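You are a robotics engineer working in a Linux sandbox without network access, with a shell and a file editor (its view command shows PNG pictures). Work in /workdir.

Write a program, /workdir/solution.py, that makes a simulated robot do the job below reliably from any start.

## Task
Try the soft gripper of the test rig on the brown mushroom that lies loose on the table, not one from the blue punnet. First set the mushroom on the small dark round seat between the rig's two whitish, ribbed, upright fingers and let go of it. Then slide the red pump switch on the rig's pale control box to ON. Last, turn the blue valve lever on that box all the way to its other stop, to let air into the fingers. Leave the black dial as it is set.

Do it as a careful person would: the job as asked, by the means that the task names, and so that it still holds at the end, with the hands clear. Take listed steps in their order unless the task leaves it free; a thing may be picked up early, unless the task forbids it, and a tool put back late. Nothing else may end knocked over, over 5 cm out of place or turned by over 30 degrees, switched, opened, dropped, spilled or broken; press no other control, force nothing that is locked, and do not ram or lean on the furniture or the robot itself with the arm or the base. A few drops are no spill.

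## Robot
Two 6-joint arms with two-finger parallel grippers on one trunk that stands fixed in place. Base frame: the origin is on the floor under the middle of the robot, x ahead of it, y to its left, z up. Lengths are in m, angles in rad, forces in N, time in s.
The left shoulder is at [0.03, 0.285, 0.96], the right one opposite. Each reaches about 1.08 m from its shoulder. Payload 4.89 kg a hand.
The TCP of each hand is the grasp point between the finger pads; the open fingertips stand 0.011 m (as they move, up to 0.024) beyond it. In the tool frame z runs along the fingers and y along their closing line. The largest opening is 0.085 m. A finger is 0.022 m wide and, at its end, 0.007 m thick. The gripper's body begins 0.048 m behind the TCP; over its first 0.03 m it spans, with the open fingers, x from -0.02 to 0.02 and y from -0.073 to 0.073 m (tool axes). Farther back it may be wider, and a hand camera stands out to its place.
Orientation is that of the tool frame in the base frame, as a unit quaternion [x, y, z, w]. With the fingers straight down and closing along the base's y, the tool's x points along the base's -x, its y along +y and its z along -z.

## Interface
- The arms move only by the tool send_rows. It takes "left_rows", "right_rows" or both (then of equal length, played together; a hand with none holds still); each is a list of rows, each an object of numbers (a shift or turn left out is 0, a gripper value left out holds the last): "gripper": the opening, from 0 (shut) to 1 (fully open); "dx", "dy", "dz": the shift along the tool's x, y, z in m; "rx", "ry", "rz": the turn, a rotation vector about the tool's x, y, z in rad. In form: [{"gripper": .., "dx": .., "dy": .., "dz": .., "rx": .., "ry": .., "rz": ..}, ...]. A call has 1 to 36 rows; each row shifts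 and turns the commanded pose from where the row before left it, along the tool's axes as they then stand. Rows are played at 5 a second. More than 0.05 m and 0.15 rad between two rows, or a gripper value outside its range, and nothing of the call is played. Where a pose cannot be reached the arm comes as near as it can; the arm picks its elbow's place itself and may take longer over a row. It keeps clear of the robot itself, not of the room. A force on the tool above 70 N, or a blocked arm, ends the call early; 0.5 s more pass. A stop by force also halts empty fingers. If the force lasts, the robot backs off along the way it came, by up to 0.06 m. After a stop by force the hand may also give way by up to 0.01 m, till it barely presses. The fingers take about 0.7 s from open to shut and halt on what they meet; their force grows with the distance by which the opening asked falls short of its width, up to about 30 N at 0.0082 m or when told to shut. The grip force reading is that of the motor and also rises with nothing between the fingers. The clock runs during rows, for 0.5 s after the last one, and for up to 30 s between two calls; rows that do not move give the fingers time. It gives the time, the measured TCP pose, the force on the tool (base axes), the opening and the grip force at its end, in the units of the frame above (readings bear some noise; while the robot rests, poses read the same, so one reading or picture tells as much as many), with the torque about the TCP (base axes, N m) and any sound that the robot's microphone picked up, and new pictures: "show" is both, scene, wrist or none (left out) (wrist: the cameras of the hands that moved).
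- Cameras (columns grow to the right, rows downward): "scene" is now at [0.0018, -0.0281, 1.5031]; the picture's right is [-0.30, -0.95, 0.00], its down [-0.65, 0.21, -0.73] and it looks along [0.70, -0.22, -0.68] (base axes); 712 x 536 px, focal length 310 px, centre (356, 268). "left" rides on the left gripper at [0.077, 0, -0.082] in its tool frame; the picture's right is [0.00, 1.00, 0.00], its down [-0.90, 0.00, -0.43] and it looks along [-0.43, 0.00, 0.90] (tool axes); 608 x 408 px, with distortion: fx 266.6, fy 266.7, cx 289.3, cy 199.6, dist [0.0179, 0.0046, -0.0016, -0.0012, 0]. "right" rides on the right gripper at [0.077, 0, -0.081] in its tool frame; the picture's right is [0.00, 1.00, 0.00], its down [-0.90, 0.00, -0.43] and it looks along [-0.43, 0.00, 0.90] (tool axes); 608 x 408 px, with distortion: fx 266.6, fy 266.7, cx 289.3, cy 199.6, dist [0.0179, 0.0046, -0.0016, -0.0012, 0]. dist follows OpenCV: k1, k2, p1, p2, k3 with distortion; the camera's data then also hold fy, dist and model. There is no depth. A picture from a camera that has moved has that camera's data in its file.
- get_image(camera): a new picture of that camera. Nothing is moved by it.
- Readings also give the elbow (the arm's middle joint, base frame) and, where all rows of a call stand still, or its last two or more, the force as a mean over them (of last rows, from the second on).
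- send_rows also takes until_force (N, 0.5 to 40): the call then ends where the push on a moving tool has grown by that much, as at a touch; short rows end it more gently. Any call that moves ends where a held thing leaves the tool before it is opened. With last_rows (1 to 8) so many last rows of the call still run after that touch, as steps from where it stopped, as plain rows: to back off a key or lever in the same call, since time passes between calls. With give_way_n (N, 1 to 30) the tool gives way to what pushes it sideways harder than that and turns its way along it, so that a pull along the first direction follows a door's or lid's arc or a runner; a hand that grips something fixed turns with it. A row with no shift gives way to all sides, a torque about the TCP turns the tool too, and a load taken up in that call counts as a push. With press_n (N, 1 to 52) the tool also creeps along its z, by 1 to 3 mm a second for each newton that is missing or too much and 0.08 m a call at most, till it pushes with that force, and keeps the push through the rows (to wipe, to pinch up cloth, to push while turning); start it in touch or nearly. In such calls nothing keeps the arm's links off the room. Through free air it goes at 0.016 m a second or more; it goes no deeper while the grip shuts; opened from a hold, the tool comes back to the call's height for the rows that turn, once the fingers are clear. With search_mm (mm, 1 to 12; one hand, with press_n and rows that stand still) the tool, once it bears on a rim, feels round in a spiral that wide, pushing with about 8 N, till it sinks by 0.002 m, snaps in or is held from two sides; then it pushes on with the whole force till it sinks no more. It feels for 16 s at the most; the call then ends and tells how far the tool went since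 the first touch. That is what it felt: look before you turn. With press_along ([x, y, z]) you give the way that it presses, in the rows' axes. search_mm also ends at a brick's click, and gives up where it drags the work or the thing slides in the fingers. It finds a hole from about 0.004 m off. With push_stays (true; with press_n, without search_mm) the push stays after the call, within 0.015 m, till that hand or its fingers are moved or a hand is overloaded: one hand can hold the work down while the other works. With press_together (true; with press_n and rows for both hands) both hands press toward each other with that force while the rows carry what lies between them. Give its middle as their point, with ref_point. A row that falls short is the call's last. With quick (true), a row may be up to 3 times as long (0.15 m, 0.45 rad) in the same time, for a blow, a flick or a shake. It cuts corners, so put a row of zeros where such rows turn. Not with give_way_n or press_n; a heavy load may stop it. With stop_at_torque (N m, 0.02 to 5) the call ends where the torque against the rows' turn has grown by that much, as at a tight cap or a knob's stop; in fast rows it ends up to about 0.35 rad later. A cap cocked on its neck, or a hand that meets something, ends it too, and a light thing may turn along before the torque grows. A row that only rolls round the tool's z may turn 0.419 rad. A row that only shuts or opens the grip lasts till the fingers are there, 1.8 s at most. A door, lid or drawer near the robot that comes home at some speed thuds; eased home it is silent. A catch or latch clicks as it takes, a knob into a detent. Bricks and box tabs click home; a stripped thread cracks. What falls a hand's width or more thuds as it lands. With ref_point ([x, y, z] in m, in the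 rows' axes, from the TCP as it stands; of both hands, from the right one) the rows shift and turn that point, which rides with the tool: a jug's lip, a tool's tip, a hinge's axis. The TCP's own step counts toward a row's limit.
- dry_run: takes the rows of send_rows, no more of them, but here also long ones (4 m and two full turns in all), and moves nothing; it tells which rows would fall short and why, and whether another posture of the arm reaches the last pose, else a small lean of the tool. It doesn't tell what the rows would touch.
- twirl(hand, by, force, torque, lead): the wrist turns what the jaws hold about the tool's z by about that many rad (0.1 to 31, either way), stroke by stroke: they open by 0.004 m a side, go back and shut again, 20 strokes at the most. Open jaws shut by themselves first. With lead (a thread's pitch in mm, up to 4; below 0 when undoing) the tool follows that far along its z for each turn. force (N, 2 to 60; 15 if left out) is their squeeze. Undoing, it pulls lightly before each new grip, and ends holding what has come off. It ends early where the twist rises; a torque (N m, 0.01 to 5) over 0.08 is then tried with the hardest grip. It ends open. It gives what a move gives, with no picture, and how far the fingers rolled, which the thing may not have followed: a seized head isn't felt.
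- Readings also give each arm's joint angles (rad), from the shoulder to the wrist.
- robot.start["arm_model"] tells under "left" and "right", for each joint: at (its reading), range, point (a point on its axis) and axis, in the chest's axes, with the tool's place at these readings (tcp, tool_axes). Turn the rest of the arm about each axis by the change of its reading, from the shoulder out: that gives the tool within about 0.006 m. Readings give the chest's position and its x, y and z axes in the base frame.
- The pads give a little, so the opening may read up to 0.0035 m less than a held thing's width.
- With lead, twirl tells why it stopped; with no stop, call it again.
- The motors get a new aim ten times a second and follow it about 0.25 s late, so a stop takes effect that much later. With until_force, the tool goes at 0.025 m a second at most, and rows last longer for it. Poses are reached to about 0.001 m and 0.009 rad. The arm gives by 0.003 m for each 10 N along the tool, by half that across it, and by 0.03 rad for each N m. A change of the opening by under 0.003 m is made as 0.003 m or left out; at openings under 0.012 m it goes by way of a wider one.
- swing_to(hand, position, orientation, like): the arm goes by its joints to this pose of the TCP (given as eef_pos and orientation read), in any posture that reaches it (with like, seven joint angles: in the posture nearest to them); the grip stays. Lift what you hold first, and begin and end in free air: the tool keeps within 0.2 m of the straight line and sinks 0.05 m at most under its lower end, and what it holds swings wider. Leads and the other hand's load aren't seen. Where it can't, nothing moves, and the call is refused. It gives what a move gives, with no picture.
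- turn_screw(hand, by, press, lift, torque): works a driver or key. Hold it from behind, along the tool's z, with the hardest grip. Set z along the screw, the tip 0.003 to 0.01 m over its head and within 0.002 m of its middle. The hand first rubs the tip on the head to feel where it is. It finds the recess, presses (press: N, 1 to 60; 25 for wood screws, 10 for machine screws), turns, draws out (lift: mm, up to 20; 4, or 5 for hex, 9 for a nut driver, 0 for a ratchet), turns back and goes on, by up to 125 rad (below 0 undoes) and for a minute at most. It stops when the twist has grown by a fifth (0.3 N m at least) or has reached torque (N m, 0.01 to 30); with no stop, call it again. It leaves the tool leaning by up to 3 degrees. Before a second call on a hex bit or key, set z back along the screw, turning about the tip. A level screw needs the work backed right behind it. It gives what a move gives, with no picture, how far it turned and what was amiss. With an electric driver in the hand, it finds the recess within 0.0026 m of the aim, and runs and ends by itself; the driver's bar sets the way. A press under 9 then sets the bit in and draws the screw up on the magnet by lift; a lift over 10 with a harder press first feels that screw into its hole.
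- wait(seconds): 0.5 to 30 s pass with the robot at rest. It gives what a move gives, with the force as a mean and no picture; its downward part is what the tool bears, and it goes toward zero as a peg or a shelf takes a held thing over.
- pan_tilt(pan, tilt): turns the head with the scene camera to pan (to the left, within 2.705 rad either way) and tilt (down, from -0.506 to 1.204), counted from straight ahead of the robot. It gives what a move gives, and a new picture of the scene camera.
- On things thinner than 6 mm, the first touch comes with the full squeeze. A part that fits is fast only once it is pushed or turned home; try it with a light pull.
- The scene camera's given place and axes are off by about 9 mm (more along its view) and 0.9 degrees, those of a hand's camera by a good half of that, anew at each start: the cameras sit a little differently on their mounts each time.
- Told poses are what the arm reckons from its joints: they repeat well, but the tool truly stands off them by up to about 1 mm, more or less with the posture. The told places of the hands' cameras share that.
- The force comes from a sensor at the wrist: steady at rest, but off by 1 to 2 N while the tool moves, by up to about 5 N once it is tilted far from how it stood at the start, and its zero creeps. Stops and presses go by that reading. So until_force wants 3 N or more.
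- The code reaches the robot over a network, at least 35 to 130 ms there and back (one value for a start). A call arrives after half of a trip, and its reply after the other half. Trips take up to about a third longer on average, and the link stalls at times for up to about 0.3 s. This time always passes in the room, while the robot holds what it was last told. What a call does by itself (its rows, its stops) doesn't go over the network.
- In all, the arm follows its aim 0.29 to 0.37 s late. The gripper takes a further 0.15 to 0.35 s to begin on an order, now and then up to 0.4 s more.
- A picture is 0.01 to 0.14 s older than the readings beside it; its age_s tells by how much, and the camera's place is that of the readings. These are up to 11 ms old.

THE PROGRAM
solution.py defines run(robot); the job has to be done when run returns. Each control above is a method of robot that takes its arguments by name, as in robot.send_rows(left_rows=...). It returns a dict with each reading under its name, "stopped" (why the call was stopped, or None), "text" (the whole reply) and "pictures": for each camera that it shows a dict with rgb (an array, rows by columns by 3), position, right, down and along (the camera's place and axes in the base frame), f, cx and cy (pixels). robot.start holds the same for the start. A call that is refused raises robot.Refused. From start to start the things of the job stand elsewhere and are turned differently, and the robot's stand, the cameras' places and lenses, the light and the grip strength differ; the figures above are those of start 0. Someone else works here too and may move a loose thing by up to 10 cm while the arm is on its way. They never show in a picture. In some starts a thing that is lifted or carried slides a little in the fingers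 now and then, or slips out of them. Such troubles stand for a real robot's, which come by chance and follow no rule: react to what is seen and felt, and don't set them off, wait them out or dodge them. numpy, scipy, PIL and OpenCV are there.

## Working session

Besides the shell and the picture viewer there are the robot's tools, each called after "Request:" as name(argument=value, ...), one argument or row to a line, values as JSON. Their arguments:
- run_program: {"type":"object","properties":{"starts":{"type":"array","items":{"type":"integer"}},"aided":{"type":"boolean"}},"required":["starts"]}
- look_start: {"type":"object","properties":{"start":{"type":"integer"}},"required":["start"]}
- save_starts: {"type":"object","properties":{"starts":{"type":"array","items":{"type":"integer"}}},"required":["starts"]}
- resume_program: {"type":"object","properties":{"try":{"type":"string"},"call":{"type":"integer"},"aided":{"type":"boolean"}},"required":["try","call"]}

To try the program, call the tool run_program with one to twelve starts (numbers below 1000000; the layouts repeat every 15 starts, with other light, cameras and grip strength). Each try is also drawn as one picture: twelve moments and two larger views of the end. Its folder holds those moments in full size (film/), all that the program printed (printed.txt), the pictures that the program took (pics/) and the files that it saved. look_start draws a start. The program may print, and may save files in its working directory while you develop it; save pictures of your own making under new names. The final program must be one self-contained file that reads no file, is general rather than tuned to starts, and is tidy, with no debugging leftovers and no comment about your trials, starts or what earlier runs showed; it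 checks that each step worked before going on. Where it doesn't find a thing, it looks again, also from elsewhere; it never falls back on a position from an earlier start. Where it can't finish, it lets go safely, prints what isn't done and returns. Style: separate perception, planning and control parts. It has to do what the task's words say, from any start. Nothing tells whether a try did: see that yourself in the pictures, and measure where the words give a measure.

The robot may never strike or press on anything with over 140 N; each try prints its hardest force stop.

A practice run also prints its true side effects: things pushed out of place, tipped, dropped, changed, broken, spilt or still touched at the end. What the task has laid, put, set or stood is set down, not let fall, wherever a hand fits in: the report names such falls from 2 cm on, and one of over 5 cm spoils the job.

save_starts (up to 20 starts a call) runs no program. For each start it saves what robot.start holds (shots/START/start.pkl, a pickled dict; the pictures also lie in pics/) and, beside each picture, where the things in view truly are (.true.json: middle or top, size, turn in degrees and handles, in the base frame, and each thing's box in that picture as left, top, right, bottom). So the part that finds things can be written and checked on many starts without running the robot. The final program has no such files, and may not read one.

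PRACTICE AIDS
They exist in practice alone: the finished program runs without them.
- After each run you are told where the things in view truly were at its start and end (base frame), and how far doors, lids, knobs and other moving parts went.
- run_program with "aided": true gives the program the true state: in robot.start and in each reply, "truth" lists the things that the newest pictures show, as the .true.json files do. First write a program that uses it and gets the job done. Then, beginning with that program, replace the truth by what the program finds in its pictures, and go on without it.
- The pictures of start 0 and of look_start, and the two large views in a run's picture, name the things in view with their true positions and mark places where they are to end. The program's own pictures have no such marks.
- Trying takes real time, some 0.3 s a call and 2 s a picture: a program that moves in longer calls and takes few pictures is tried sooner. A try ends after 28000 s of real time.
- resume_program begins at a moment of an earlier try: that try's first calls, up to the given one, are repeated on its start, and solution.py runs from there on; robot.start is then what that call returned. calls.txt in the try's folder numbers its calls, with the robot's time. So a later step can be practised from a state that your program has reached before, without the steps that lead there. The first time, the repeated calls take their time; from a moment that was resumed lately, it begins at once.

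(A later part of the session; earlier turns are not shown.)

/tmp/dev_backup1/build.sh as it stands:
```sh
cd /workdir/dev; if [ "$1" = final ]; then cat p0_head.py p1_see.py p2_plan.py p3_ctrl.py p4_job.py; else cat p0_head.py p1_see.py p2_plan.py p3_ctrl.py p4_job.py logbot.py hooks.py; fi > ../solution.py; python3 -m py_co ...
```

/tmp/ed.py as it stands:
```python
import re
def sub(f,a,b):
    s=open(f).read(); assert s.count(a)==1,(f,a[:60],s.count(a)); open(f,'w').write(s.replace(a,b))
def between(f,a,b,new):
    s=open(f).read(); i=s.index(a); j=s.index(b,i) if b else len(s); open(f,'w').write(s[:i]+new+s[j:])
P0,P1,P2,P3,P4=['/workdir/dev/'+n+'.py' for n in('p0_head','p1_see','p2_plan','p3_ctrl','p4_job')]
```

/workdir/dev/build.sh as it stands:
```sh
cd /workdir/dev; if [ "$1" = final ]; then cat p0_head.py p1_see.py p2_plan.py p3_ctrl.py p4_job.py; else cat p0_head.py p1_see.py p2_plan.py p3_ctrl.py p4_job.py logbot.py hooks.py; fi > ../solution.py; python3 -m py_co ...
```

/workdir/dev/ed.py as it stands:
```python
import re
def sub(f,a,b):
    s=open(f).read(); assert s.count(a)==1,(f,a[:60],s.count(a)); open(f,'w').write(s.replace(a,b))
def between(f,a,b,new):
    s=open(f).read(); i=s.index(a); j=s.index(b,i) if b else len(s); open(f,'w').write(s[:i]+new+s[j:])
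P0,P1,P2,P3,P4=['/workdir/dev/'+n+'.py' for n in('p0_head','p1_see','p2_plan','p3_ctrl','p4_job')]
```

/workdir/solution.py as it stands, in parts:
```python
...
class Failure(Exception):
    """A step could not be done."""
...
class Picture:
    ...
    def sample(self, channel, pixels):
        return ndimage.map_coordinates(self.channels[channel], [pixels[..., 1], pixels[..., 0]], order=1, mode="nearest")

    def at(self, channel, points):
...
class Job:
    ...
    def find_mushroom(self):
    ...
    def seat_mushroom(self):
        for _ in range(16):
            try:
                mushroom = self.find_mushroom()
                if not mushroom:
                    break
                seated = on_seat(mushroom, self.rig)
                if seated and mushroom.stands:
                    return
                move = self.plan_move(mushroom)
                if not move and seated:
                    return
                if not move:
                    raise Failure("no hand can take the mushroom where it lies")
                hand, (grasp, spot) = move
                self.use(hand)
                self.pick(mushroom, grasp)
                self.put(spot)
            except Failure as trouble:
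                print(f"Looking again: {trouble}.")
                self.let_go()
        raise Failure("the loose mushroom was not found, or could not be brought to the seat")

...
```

```bash
cd /workdir; cat dev/p2_plan.py; cat dev/hooks.py; cat dev/logbot.py
```

```text
# ======================================================================
# Planning
# ======================================================================
# A pose is the vector (x, y, z, spin, pitch, roll) of the TCP: fingers down, leant
# by pitch (away from the hand camera) and roll, then turned by spin about the vertical.

FINGERS_DOWN = np.diag([-1.0, 1.0, -1.0])
POSE_WEIGHTS = np.array([1.0, 1.0, 1.0, 0.12, 0.25, 0.25])


def pose_axes(poses):
    poses = np.asarray(poses, float)
    lean = np.stack([poses[..., 5], -poses[..., 4], np.zeros_like(poses[..., 4])], axis=-1)
    return turned(poses[..., 3:4] * UP) @ turned(lean) @ FINGERS_DOWN


def shifted(pose, shift):
    return pose + np.r_[shift, 0.0, 0.0, 0.0]


def subdivided(corners, step):
    """Poses along a polyline, at most `step` apart."""
    poses = [corners[0]]
    for a, b in zip(corners[:-1], corners[1:]):
        count = int(np.linalg.norm((b - a) * POSE_WEIGHTS) / step) + 2
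        poses.extend(np.linspace(a, b, count)[1:])
    return np.array(poses)


class Arm:
    """Closed-form kinematics of one arm, in its elbow-up posture."""

    UPPER_ARM, FOREARM, WRIST, FLANGE_TO_TCP = 0.425, 0.392, 0.100, 0.242
    SHOULDER_OFFSET, ELBOW_OFFSET, WRIST_OFFSET = 0.138, 0.007, 0.134
    LIMITS = np.array([[-1.6, 1.6], [-1.0, 1.7], [0.15, 2.70], [-0.9, 3.3], [0.45, 2.69], [-2.95, 2.95]])

    def __init__(self, name, start):
        self.name = name
        self.side = 1.0 if name == "left" else -1.0
        self.base = np.array(start["chest position"]) + start["arm_model"][name]["point"][0]
        self.park = np.array([0.40, self.side * 0.52, 1.33, 0.0, 0.0, 0.0])

    def bearing(self, point):
        return float(np.arctan2(point[1] - self.base[1], point[0] - self.base[0]))

    def solve(self, poses):
        """For each pose: the joint angles, whether they exist, and the links as capsules."""
        axes = pose_axes(poses)
        tool_x, tool_z = axes[:, :, 0], axes[:, :, 2]
        centre = poses[:, :3] - self.FLANGE_TO_TCP * tool_z
        away = centre - self.base
        radius = np.hypot(away[:, 0], away[:, 1])
        pan = np.arctan2(away[:, 1], away[:, 0]) + self.side * np.arcsin(self.WRIST_OFFSET / np.maximum(radius, 0.14))
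        ahead, across = level(pan), level(pan + np.pi / 2)
        inward = -self.side * across
        wrist_axis = unit(np.cross(tool_z, across) + 1e-9)
        wrist = centre - self.WRIST * wrist_axis
        out, high = np.sum((wrist - self.base) * ahead, axis=1), wrist[:, 2] - self.base[2]
        bend = (out ** 2 + high ** 2 - self.UPPER_ARM ** 2 - self.FOREARM ** 2) / (2 * self.UPPER_ARM * self.FOREARM)
        bend = np.arccos(np.clip(bend, -1, 1))
        lift = np.arctan2(out, high) - np.arctan2(self.FOREARM * np.sin(bend),
                                                  self.UPPER_ARM + self.FOREARM * np.cos(bend))
        nod = lift + bend + np.arctan2(wrist_axis[:, 2], np.sum(wrist_axis * ahead, axis=1))
        sway = np.arccos(np.clip(np.sum(tool_z * inward, axis=1), -1, 1))
        twist = np.arctan2(np.sum(tool_x * np.cross(tool_z, wrist_axis), axis=1), -np.sum(tool_x * wrist_axis, axis=1))
        twist = poses[:, 3] - pan + wrapped(twist - poses[:, 3] + pan)
        joints = np.stack([-self.side * pan, lift, bend, nod, sway, self.side * twist], axis=1)
        exists = np.all((joints > self.LIMITS[:, 0]) & (joints < self.LIMITS[:, 1]), axis=1) & (radius > 0.21)
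        elbow = self.base + self.UPPER_ARM * (np.sin(lift)[:, None] * ahead + np.cos(lift)[:, None] * UP)
        forearm_end = wrist - (self.WRIST_OFFSET - self.ELBOW_OFFSET) * inward
        links = [(self.base + self.SHOULDER_OFFSET * inward, elbow + self.SHOULDER_OFFSET * inward, 0.056, 11),
                 (elbow, elbow + 0.15 * inward, 0.066, 4),
                 (elbow + self.ELBOW_OFFSET * inward, forearm_end, 0.046, 12),
                 (forearm_end - 0.02 * inward, wrist, 0.046, 5),
                 (wrist - 0.025 * wrist_axis, centre, 0.046, 4),
                 (centre - 0.025 * tool_z, centre + 0.08 * tool_z, 0.046, 4)]
        return joints, exists, links

    @staticmethod
    def link_balls(links):
        centres = np.concatenate([np.linspace(a, b, count, axis=1) for a, b, _, count in links], axis=1)
        return centres, np.concatenate([np.full(count, radius) for _, _, radius, count in links])

    def pose_of(self, tool, joints):
        """The pose vector of a measured tool frame."""
        tool_z = tool.axes[:, 2]
        hinge = np.cross(-UP, tool_z)
        lean = hinge * np.arctan2(np.linalg.norm(hinge), -tool_z[2]) / max(np.linalg.norm(hinge), 1e-9)
        spin = Frame(tool.origin, turned(-lean) @ tool.axes @ FINGERS_DOWN).heading
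        rough = self.side * (joints[6] - joints[0])
        spin = rough + wrapped(spin - rough)
        lean = turned(-spin * UP) @ lean
        return np.r_[tool.origin, spin, -lean[1], lean[0]]


class Space:
    """The room in which one arm may move with a given opening of its hand."""

    # The links are known less well than the hand: they get a margin, and their gaps count for less.
    LINK_MARGIN, LINK_TRUST = 0.004, 0.7

    def __init__(self, arm, rig, balls, opening, ignore=()):
        self.arm, self.rig = arm, rig
        self.balls = np.reshape(balls, (-1, 4))
        self.hand = hand_balls(opening)
        boxes = np.array([box for name, box in FIXTURES.items() if name not in ignore]).reshape(-1, 3, 2)
        self.middles, self.halves = boxes.mean(axis=2), (boxes[:, :, 1] - boxes[:, :, 0]) / 2

    def holding(self, load):
        space = copy.copy(self)
        space.hand = np.vstack([hand_balls(2 * CAP_RADIUS), load.balls()])
        return space

    def gaps(self, poses):
        """The gap between the robot and each obstacle at each pose; -1 where it is out of reach."""
        poses = np.atleast_2d(poses)
        _, exists, links = self.arm.solve(poses)
        centres, radii = self.arm.link_balls(links)
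        hand = poses[:, None, :3] + self.hand[:, :3] @ pose_axes(poses).transpose(0, 2, 1)
        centres = np.concatenate([centres, hand], axis=1)
        trust = np.r_[np.full(len(radii), self.LINK_TRUST), np.ones(len(self.hand))]
        radii = np.r_[radii + self.LINK_MARGIN, self.hand[:, 3]]
        local = self.rig.into(centres)
        distances = [np.linalg.norm(np.maximum(np.abs(local - middle) - half, 0), axis=2)
                     for middle, half in zip(self.middles, self.halves)]
        distances += [np.linalg.norm(centres - ball[:3], axis=2) - ball[3] for ball in self.balls]
        return np.where(exists[:, None], (trust * (np.array(distances) - radii)).min(axis=2).T, -1.0)

    def best_paths(self, paths, costs, count=1, needed=0.003, roomy=0.02):
        """(cost, index) of the cheapest free paths; tight gaps and a stretched elbow add to the cost."""
        if not len(paths):
            return []
        joints, exists, _ = self.arm.solve(paths.reshape(-1, 6))
        slack = np.minimum(joints - self.arm.LIMITS[:, 0], self.arm.LIMITS[:, 1] - joints).reshape(len(paths), -1)
        costs = costs + 0.9 * np.maximum(1 - slack.min(axis=1) / 0.45, 0) ** 2
        order = [k for k in np.argsort(costs) if exists.reshape(len(paths), -1)[k].all()]
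        found = []
        for first in range(0, len(order), 40):
            batch = order[first:first + 40]
            if len(found) == count and found[-1][0] <= costs[batch[0]]:
                break
            gaps = self.gaps(paths[batch].reshape(-1, 6)).reshape(len(batch), paths.shape[1], -1).min(axis=1)
            totals = costs[batch] + np.sum(np.maximum(1 - gaps / roomy, 0) ** 2, axis=1)
            found = sorted(found + [(t, k) for t, k, g in zip(totals, batch, gaps) if g.min() >= needed])[:count]
        return found

    def route(self, start, goal, margin, spread=(0.15, 0.15, 0.2, 0.5, 0.3, 0.3)):
        """Corners of a free path (two random trees, then pulled taut), or None.

        The margin to an obstacle shrinks towards an end that is itself nearer to it.
        `spread` tells how far the path may stray from the straight line.
        """
        ends = np.array([start, goal])
        end_gaps = np.maximum(self.gaps(ends), -0.02)
        margins = np.minimum(margin, end_gaps.max(axis=0) - 0.007)

        def free(a, b):
            poses = subdivided([a, b], 0.008)
            distance = np.linalg.norm((poses[:, None] - ends) * POSE_WEIGHTS, axis=2)[..., None]
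            needed = np.minimum(margins, (end_gaps - 0.002 + 0.15 * np.maximum(distance - 0.02, 0)).min(axis=1))
            return np.all((self.gaps(poses) >= needed) | (distance[:, 0] < 0.004))

        if free(start, goal):
            return [start, goal]
        rng = np.random.default_rng(0)
        trees = [[start]], [[goal]]
        for attempt in range(300):
            noise = rng.normal(size=6) * spread * min(0.15 + attempt / 50, 1.5)
            noise[2] = abs(noise[2])
            sample = start + rng.random() * (goal - start) + noise
            if not free(sample, sample):
                continue
            joined = []
            for tree in trees:
                branch = min(tree, key=lambda b: np.linalg.norm((b[-1] - sample) * POSE_WEIGHTS))
                if free(branch[-1], sample):
                    tree.append(branch + [sample])
                    joined.append(branch)
            if len(joined) == 2:
                path = self.shortened(joined[0] + [sample] + joined[1][::-1], free)
                for _ in range(2):
                    path = self.shortened(subdivided(path[::-1], 0.04), free)
                return path
        return None

    @staticmethod
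    def shortened(corners, free):
        path, at = [corners[0]], 0
        while at < len(corners) - 1:
            at = next(k for k in range(len(corners) - 1, at, -1) if k == at + 1 or free(corners[at], corners[k]))
            path.append(corners[at])
        return path


def orientations(step, most_pitch, most_roll):
    """A grid of (spin, pitch, roll)."""
    counts = [round(most / step) for most in (4.5, most_pitch, most_roll)]
    return step * block(*(range(-count, count + 1) for count in counts))


def lean_cost(turns):
    return turns[:, 1] ** 2 + 1.5 * turns[:, 2] ** 2


def paths_through(places, turns):
    """Paths (path, corner, pose) that each keep one orientation; `places` has one array of points per corner."""
    return np.stack([np.c_[np.broadcast_to(place, turns.shape), turns] for place in places], axis=1)


# The part of a hand camera's picture that the fingers leave free, as slopes x/z and y/z in the tool frame.
VIEW_MIDDLE, VIEW_HALF = np.array([-0.22, 0.0]), np.array([0.33, 0.75])


def plan_views(space, pose, points, distance, earlier=()):
    """Poses, best first, from which the hand camera sees these points from a new direction."""
    turns = np.tile(orientations(0.3, 0.9, 0.6), (2, 1))
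    distances = np.repeat([distance, 1.3 * distance], len(turns) // 2)[:, None]
    axes, target = pose_axes(np.c_[np.zeros_like(turns), turns]), np.mean(points, axis=0)
    eyes = target - distances * (axes @ unit(np.r_[VIEW_MIDDLE, 1.0]))
    sights = (points - eyes[:, None]) @ axes
    outside = np.maximum(np.abs(sights[..., :2] / sights[..., 2:] - VIEW_MIDDLE) - VIEW_HALF, 0).max(axis=(1, 2))
    costs = 0.5 * lean_cost(turns) + 0.05 * np.abs(turns[:, 0] - pose[3]) + distances[:, 0] / distance
    costs += 5 * (outside + [sight_blocked(eye, points, space.rig).mean() for eye in eyes])
    for picture in earlier:
        apart = np.linalg.norm(unit(eyes - target) - unit(picture.camera().origin - target), axis=1)
        costs += 2 * np.maximum(1 - apart / 0.45, 0)
    paths = paths_through([eyes - axes @ HAND_CAMERA], turns)
    return [paths[k, 0] for _, k in space.best_paths(paths, costs, count=4, needed=0.025, roomy=0.07)]


WORK_OPENING = 0.072
CARRY_HEIGHT = 0.016
HOVER = 0.06
SAFE_TILT = np.radians(12.0)


@dataclass
class Load:
    """The mushroom in the tool frame, and the direction that has to point up when it is set down."""
    mushroom: Mushroom
    up: np.ndarray

    def balls(self):
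        cap = self.mushroom.frame.out((CAP_RADIUS - CAP_HALF_HEIGHT) * circle(6))
        stem = self.mushroom.centre + (STEM_RADIUS - CAP_CENTRE) * self.mushroom.axis
        return np.vstack([np.c_[cap, np.full(6, CAP_HALF_HEIGHT)], np.r_[stem, STEM_RADIUS]])

    def moved(self, shift, turn):
        rotation = turned(turn)
        return Load(Mushroom(self.mushroom.centre + shift, rotation @ self.mushroom.axis), rotation @ self.up)


@dataclass
class Grasp:
    """The poses over and round the mushroom, and what the hand then holds."""
    cost: float
    hover: np.ndarray
    pose: np.ndarray
    load: Load


def way_back(axes):
    """The direction in which the open hand draws back from the mushroom."""
    return unit(UP - 2 * axes[..., 2])


def righting_lean(up):
    """The (pitch, roll) at which these tool-frame directions point straight up."""
    hinge = np.cross(up @ FINGERS_DOWN, UP)
    lean = unit(hinge + 1e-12) * np.arccos(np.clip(-up[..., 2:], -1, 1))
    return np.stack([-lean[..., 1], lean[..., 0]], axis=-1)


def grasp_poses(mushroom, turns):
    """Poses with the pads either side of the cap, as deep as the surface under it allows."""
    axes = pose_axes(np.c_[np.zeros_like(turns), turns])
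    tool_x, tool_y, tool_z = axes.transpose(2, 0, 1)
    droop = PAD_HALF_WIDTH * np.abs(tool_x[:, 2]) + (CAP_RADIUS + PAD_THICKNESS) * np.abs(tool_y[:, 2])
    depth = np.clip((mushroom.extent(-UP) - 0.0035 - droop) / -tool_z[:, 2], 0.007, 0.017)
    off_centre = (mushroom.extent(tool_y) - mushroom.extent(-tool_y)) / 2
    places = mushroom.centre + (depth - tip_reach(2 * CAP_RADIUS))[:, None] * tool_z + off_centre[:, None] * tool_y
    return np.c_[places, turns]


def plan_grasps(space, mushroom, new_up, most_lean, count):
    """The best grasps with which a lean of the hand up to `most_lean` turns the direction `new_up` upwards."""
    turns = orientations(0.1, 1.0, 0.3)
    axes = pose_axes(np.c_[np.zeros_like(turns), turns])
    up = new_up @ axes
    lean = np.linalg.norm(righting_lean(up), axis=1)
    turns, axes, up, lean = (values[lean <= most_lean] for values in (turns, axes, up, lean))
    poses = grasp_poses(mushroom, turns)
    paths = paths_through([poses[:, :3] + share * HOVER * way_back(axes) for share in (1.0, 0.5, 0.0)]
                          + [poses[:, :3] + 0.02 * UP], turns)
    costs = 0.6 * lean_cost(turns) + lean ** 2 + 4 * (axes[:, :, 1] @ mushroom.axis) ** 2
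    costs += 0.01 * np.abs(turns[:, 0] - space.arm.bearing(mushroom.centre))
    return [Grasp(cost, paths[k, 0], poses[k], Load(mushroom.into(Frame(poses[k, :3], axes[k])), up[k]))
            for cost, k in space.best_paths(paths, costs, count)]


def plan_landings(space, load, spot, spin, spins):
    """(cost, pose), best first, for setting the load on a spot and drawing the open hand back."""
    turns = np.c_[spins, np.tile(righting_lean(load.up), (len(spins), 1))]
    axes = pose_axes(np.c_[np.zeros_like(turns), turns])
    places = spot + load.mushroom.extent(-load.up) * UP - axes @ load.mushroom.centre
    paths = paths_through([places + share * HOVER * way_back(axes) for share in (0.0, 0.25, 0.5, 1.0)]
                          + [places + CARRY_HEIGHT * UP], turns)
    return [(cost, paths[k, 0]) for cost, k in space.best_paths(paths, 0.03 * np.abs(spins - spin), count=20)]


def replan_landing(space, load, spot, pose):
    """The pose near `pose` that sets the load on a spot as straight as the room allows, or None."""
    up_now = UP @ pose_axes(pose)
    for share in (0.0, 0.5, 1.0):
        up = unit(load.up + share * (up_now - load.up))
        found = plan_landings(space, Load(load.mushroom, up), spot, pose[3], pose[3] + np.linspace(-0.15, 0.15, 5))
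        if found and up @ load.up > np.cos(SAFE_TILT):
            return found[0][1]
    return None


# Ways from the table up to the seat, in the rig frame: where the climb begins and where it ends.
RAMPS = [((-0.10, 0.0), (-0.06, 0.0)), ((-0.10, 0.05), (-0.05, 0.015)), ((-0.10, -0.04), (-0.05, -0.015)),
         ((-0.10, 0.11), (-0.04, 0.012)), ((-0.13, 0.0), (-0.07, 0.0))]


def plan_ramp(space, pose):
    """Corners that lead up to a pose over the seat, or None; a pose elsewhere needs no ramp."""
    if np.linalg.norm(space.rig.into(pose[:3])[:2]) > 0.04:
        return [pose]
    ramps = ([shifted(pose, space.rig.axes @ [*foot, -SEAT_TOP]), shifted(pose, space.rig.axes @ [*top, 0.0]), pose]
             for foot, top in RAMPS)
    return next((ramp for ramp in ramps if space.gaps(subdivided(ramp, 0.01)).min() > 0.003), None)


def plan_put(space, load, spot, spin):
    """(cost, pose) for the end of a carry to a spot, or None."""
    for cost, landing in plan_landings(space, load, spot, spin, np.arange(-4.5, 4.5, 0.075)):
        above = shifted(landing, CARRY_HEIGHT * UP)
        if plan_ramp(space.holding(load), above):
            return cost, above
    return None


def plan_carry(space, start, goal, may_rise):
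    """A path that keeps the load low over the bench, or None; it goes over things only if it may and must."""
    near = np.linalg.norm((goal - start)[:3]) < 0.04
    down, up = ([end] if near else plan_ramp(space, end) or [end] for end in (start, goal))
    for rise in (0.0, 0.06) if may_rise else (0.0,):
        path = space.route(down[0], up[0], 0.016, spread=(0.1, 0.1, rise, 0.5, 0.0, 0.0))
        if path:
            return down[:0:-1] + path + up[1:]
    return None


def plan_transfer(space, mushroom, new_up, spots, most_lean, may_rise=False):
    """(cost, (grasp, spot)) for setting the mushroom, `new_up` upwards, on the first spot it can go to, or None."""
    grasps = plan_grasps(space, mushroom, new_up, most_lean, 16)
    for spot in spots:
        puts = [(grasp, plan_put(space, grasp.load, spot, grasp.pose[3])) for grasp in grasps]
        options = [(grasp.cost + put[0], grasp, put[1]) for grasp, put in puts if put]
        for cost, grasp, end in sorted(options, key=lambda option: option[0])[:2]:
            if plan_carry(space.holding(grasp.load), shifted(grasp.pose, CARRY_HEIGHT * UP), end, may_rise):
                return cost, (grasp, spot)
    return None


def relay_spots(rig):
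    """Places on the bench in front of the rig where the mushroom can be set down and taken anew."""
    spots = (-0.12, 0.06), (-0.12, 0.15), (-0.18, 0.02), (-0.19, 0.11), (-0.23, 0.03)
    return rig.out([(x, y, 0.0) for x, y in spots])


@dataclass
class Stroke:
    """How a control is pushed, in the rig frame: the face that is pushed, from its start to beyond its stop."""
    fixture: str
    points: np.ndarray
    directions: np.ndarray
    width: tuple
    top: float


def switch_stroke(travel):
    travels = np.r_[travel - 0.006, np.linspace(travel, SWITCH_TRAVEL, 3) - 0.003, SWITCH_TRAVEL + 0.005]
    points = np.r_[SWITCH_OFF, 0.0] + np.outer(travels - SWITCH_HALF[0], level(0.0))
    return Stroke("switch", points, level(0 * travels), (-SWITCH_HALF[1], SWITCH_HALF[1]), SWITCH_TOP)


def valve_stroke(angle, radius=0.027):
    angles = np.r_[angle, np.linspace(angle, VALVE_FILL, 8) - 0.003 / radius, VALVE_FILL]
    lead = np.r_[-0.006, np.zeros(8), 0.006] - LEVER_HALF_WIDTH
    directions = level(angles + np.pi / 2)
    points = np.r_[VALVE_PIVOT, 0.0] + radius * level(angles) + lead[:, None] * directions
    return Stroke("valve", points, directions, (radius - LEVER_LENGTH + 0.001, radius), VALVE_TOP)


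def plan_push(space, stroke):
    """(cost, path) for pushing a control with the shut fingertips, or None.

    The path: over the start, the start, the stroke, beyond the stop, backed off, lifted.
    """
    rig, turns = space.rig, orientations(0.15, 0.9, 0.6)
    points, directions = rig.out(stroke.points), stroke.directions @ rig.axes.T
    turns = turns[space.arm.solve(np.c_[np.tile(points[0] + stroke.top * UP, (len(turns), 1)), turns])[1]]
    axes = pose_axes(np.c_[np.zeros_like(turns), turns])
    tips = block(np.linspace(-1, 1, 7) * PAD_HALF_WIDTH, np.linspace(-0.007, 0.007, 5),
                 tip_reach(0.0) - np.arange(0.0, 0.031, 0.003)) @ axes.transpose(0, 2, 1)
    height = PANEL_TOP + 0.005 - tips[..., 2].min(axis=1)
    low = tips[..., 2] + height[:, None] < stroke.top
    middle = np.sum(tips * low[..., None], axis=1) / low.sum(axis=1)[:, None] * [1, 1, 0]
    tips -= middle[:, None]
    places = []
    for point, direction in zip(points, directions):
        aside = tips @ np.cross(UP, direction)
        lead = np.where(low & (aside > stroke.width[0]) & (aside < stroke.width[1]), tips @ direction, 0).max(axis=1)
        places.append(point - lead[:, None] * direction - middle + height[:, None] * UP)
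    backed = places[-2] - 0.002 * directions[-1]
    lift = 0.03 * unit(2 * UP - axes[:, :, 2])
    paths = paths_through([places[0] + lift, *places, backed, backed + lift], turns)
    askew = np.sin(2 * (turns[:, 0] - np.arctan2(directions[-1, 1], directions[-1, 0]))) ** 2
    found = space.best_paths(paths, np.sqrt(lean_cost(turns)) + 0.1 * askew, needed=0.002, roomy=0.015)
    return (found[0][0], paths[found[0][1]]) if found else None

# ---- dev hooks
import time as _time
_R=[None]
def _T(n): return _R[0].T.get(n)
def _f(v,k=1000): return '['+' '.join(f'{x*k:.1f}' for x in np.ravel(v))+']'
def _true_mush():
    m=_T('brown mushroom'); return f"true c={m['centre']} tilt={m['tilt']}" if m else ''
def _wrap(name,fmt):
    f=globals()[name]
    def g(*a,**k):
        _D[0]+=1; t=_time.time()
        try: r=f(*a,**k)
        finally: _D[0]-=1
        if _D[0]==0: _log(f'>> {name} {fmt(r,*a,**k)} ({_time.time()-t:.1f}s)')
        return r
    globals()[name]=g
_D=[0]
def _rigerr(rig):
    se=_T('seat between the soft fingers')
    return f"{rig.origin.round(4)} {np.degrees(rig.heading):.2f}"+(f" err {_f(rig.out([0,0,0.053])-se['top'])} {np.degrees(wrapped(rig.heading-np.radians(se['yaw']+90))):.2f}" if se else '')
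_wrap('search_rig',lambda r,*a,**k:_rigerr(r[0])+f' score {r[1]:.2f}')
_wrap('measure_rig',lambda r,*a:_rigerr(r[0])+f' mount {_f(r[1])} match {r[2]:.2f}')
def _mf(r,pics,*a):
    m=r[0]; return f"box c={(m.centre-0.0038*m.axis).round(4)} tilt={np.degrees(np.arccos(np.clip(m.axis[2],-1,1))):.0f} az={np.degrees(np.arctan2(m.axis[1],m.axis[0])):.0f} match={r[1]:.2f} intool={_f(pics[-1].tool.into(m.centre))} "+_true_mush()
_wrap('fit_cap',_mf); _wrap('resting_mushroom',_mf)
_wrap('brown_spots',lambda r,*a:str(np.round(r,3).tolist())); _wrap('fruit_balls',lambda r,*a:str(np.round(r,3).tolist()))
_wrap('read_switch',lambda r,*a:f"{r[0]*1000:.1f} match {r[1]:.2f} true {(_T('air pump switch') or {}).get('now')}")
_wrap('read_valve',lambda r,*a:f"{np.degrees(r[0])-180:.1f} match {r[1]:.2f} true {(_T('air valve') or {}).get('now')}")
_run=run
def run(robot):
    _R[0]=LogRobot(robot); _run(_R[0])


def _log(s):
    open('log.txt','a').write(s+'\n')
_print=print
def print(*a): _log('!! '+' '.join(map(str,a))); _print(*a)

class LogRobot:
    """dev only: logs each call, stores pictures with readings and truth"""
    STD=('eef_pos','orientation','contact_force','ft_torque','gripper_width','grip_force','joint angles','elbow','mean force')
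    def __init__(s,r):
        s.r=r; s.start=r.start; s.Refused=r.Refused; s.T={}; s.n=0; s.last=dict(r.start); s.shots=[]; s.note(r.start)
    def note(s,rep):
        s.last.update(rep)
        for t in rep.get('truth',[]) or []: s.T[t['name']]=t
        for c,p in (rep.get('pictures') or {}).items():
            s.shots.append(dict(n=s.n,cam=c,readings={k:v for k,v in s.last.items() if k not in('pictures','truth','text')},truth=dict(s.T)))
            import pickle
            pickle.dump(s.shots,open('shots.pkl','wb'))
    def __getattr__(s,name):
        def call(**kw):
            rep=getattr(s.r,name)(**kw); s.n+=1; s.note(rep)
            hs=[h for h in('left','right') if h+'_rows' in kw]
            if hs: s.hs=hs
            o=f'  #{s.n} {name} '+str({k:(len(v) if k.endswith('t_rows') else v) for k,v in kw.items()})
            if 'time' in rep:
                o+=f" t={rep['time']}"
                for h in s.__dict__.get('hs',[]): o+=f" p={rep[h+'_eef_pos']} F={rep[h+'_contact_force']} w={rep[h+'_gripper_width']} g={rep[h+'_grip_force']}"
            if name!='get_image':
                ex=[l for l in rep['text'].split('\n') if not l.split(':')[0].endswith(s.STD) and not l.startswith(('time','chest','head pan')) and 'joints allow' not in l]
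                if ex: o+=' | '+' | '.join(ex)
            _log(o); return rep
        return call
```

```bash
cd /workdir; cat > /tmp/e.py <<'EOF'
exec(open('/workdir/dev/ed.py').read())
sub(P1,'''        return ndimage.map_coordinates(self.channels[channel], [pixels[..., 1], pixels[..., 0]], order=1, mode="nearest")
''','''        rows_columns = [pixels[..., 1], pixels[..., 0]]
        return ndimage.map_coordinates(self.channels[channel], rows_columns, order=1, mode="nearest")
''')
sub(P4,'''        for _ in range(16):
            try:
                mushroom = self.find_mushroom()
                if not mushroom:
                    break
''','''        out_of_reach = 0
        for _ in range(16):
            try:
                mushroom = self.find_mushroom() if out_of_reach < 4 else None
                if not mushroom:
                    break
''')
sub(P4,'''                if not move:
                    raise Failure("no hand''','''                if not move:
                    out_of_reach += 1
                    raise Failure("no hand''')
EOF
python3 /tmp/e.py; sh dev/build.sh final; awk 'length>120{print FILENAME": "FNR}' solution.py; python3 -m pyflakes solution.py 2>&1 | head; sh dev/build.sh; cat dev/sm.py
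```

```text
1474 ../solution.py
python3.13: No module named pyflakes
1539 ../solution.py
import sys,re,glob
for d in sys.argv[1:]:
  for f in sorted(glob.glob(f'runs/{d}*/log.txt')):
    print('==',f)
    for l in open(f):
        l=l.rstrip()
        if l.startswith(('>> fruit','>> brown','>> search')) or 'get_image' in l: continue
        if re.search(r'^>> fit_cap.*intool=\[\S+ \S+ [3-7]\d\.',l) and float(re.search(r'match=(\S+)',l)[1])>0.5: continue
        if l.startswith('  #'):
            if ' | ' not in l: continue
            l=l.replace('send_rows ','').replace("'",'').replace('the force on the tool changed by as much as was asked','FORCE').split('; the commanded')[0].replace('until_force','uf')
            if l.endswith('heard: click'): continue
        l=l.replace('the commanded pose is now the measured one','').replace('box c=','').replace('resting_mushroom','rest').replace('>> ','')
        print(re.sub(r' \(\d+\.\ds\)','',l)[:230])
```

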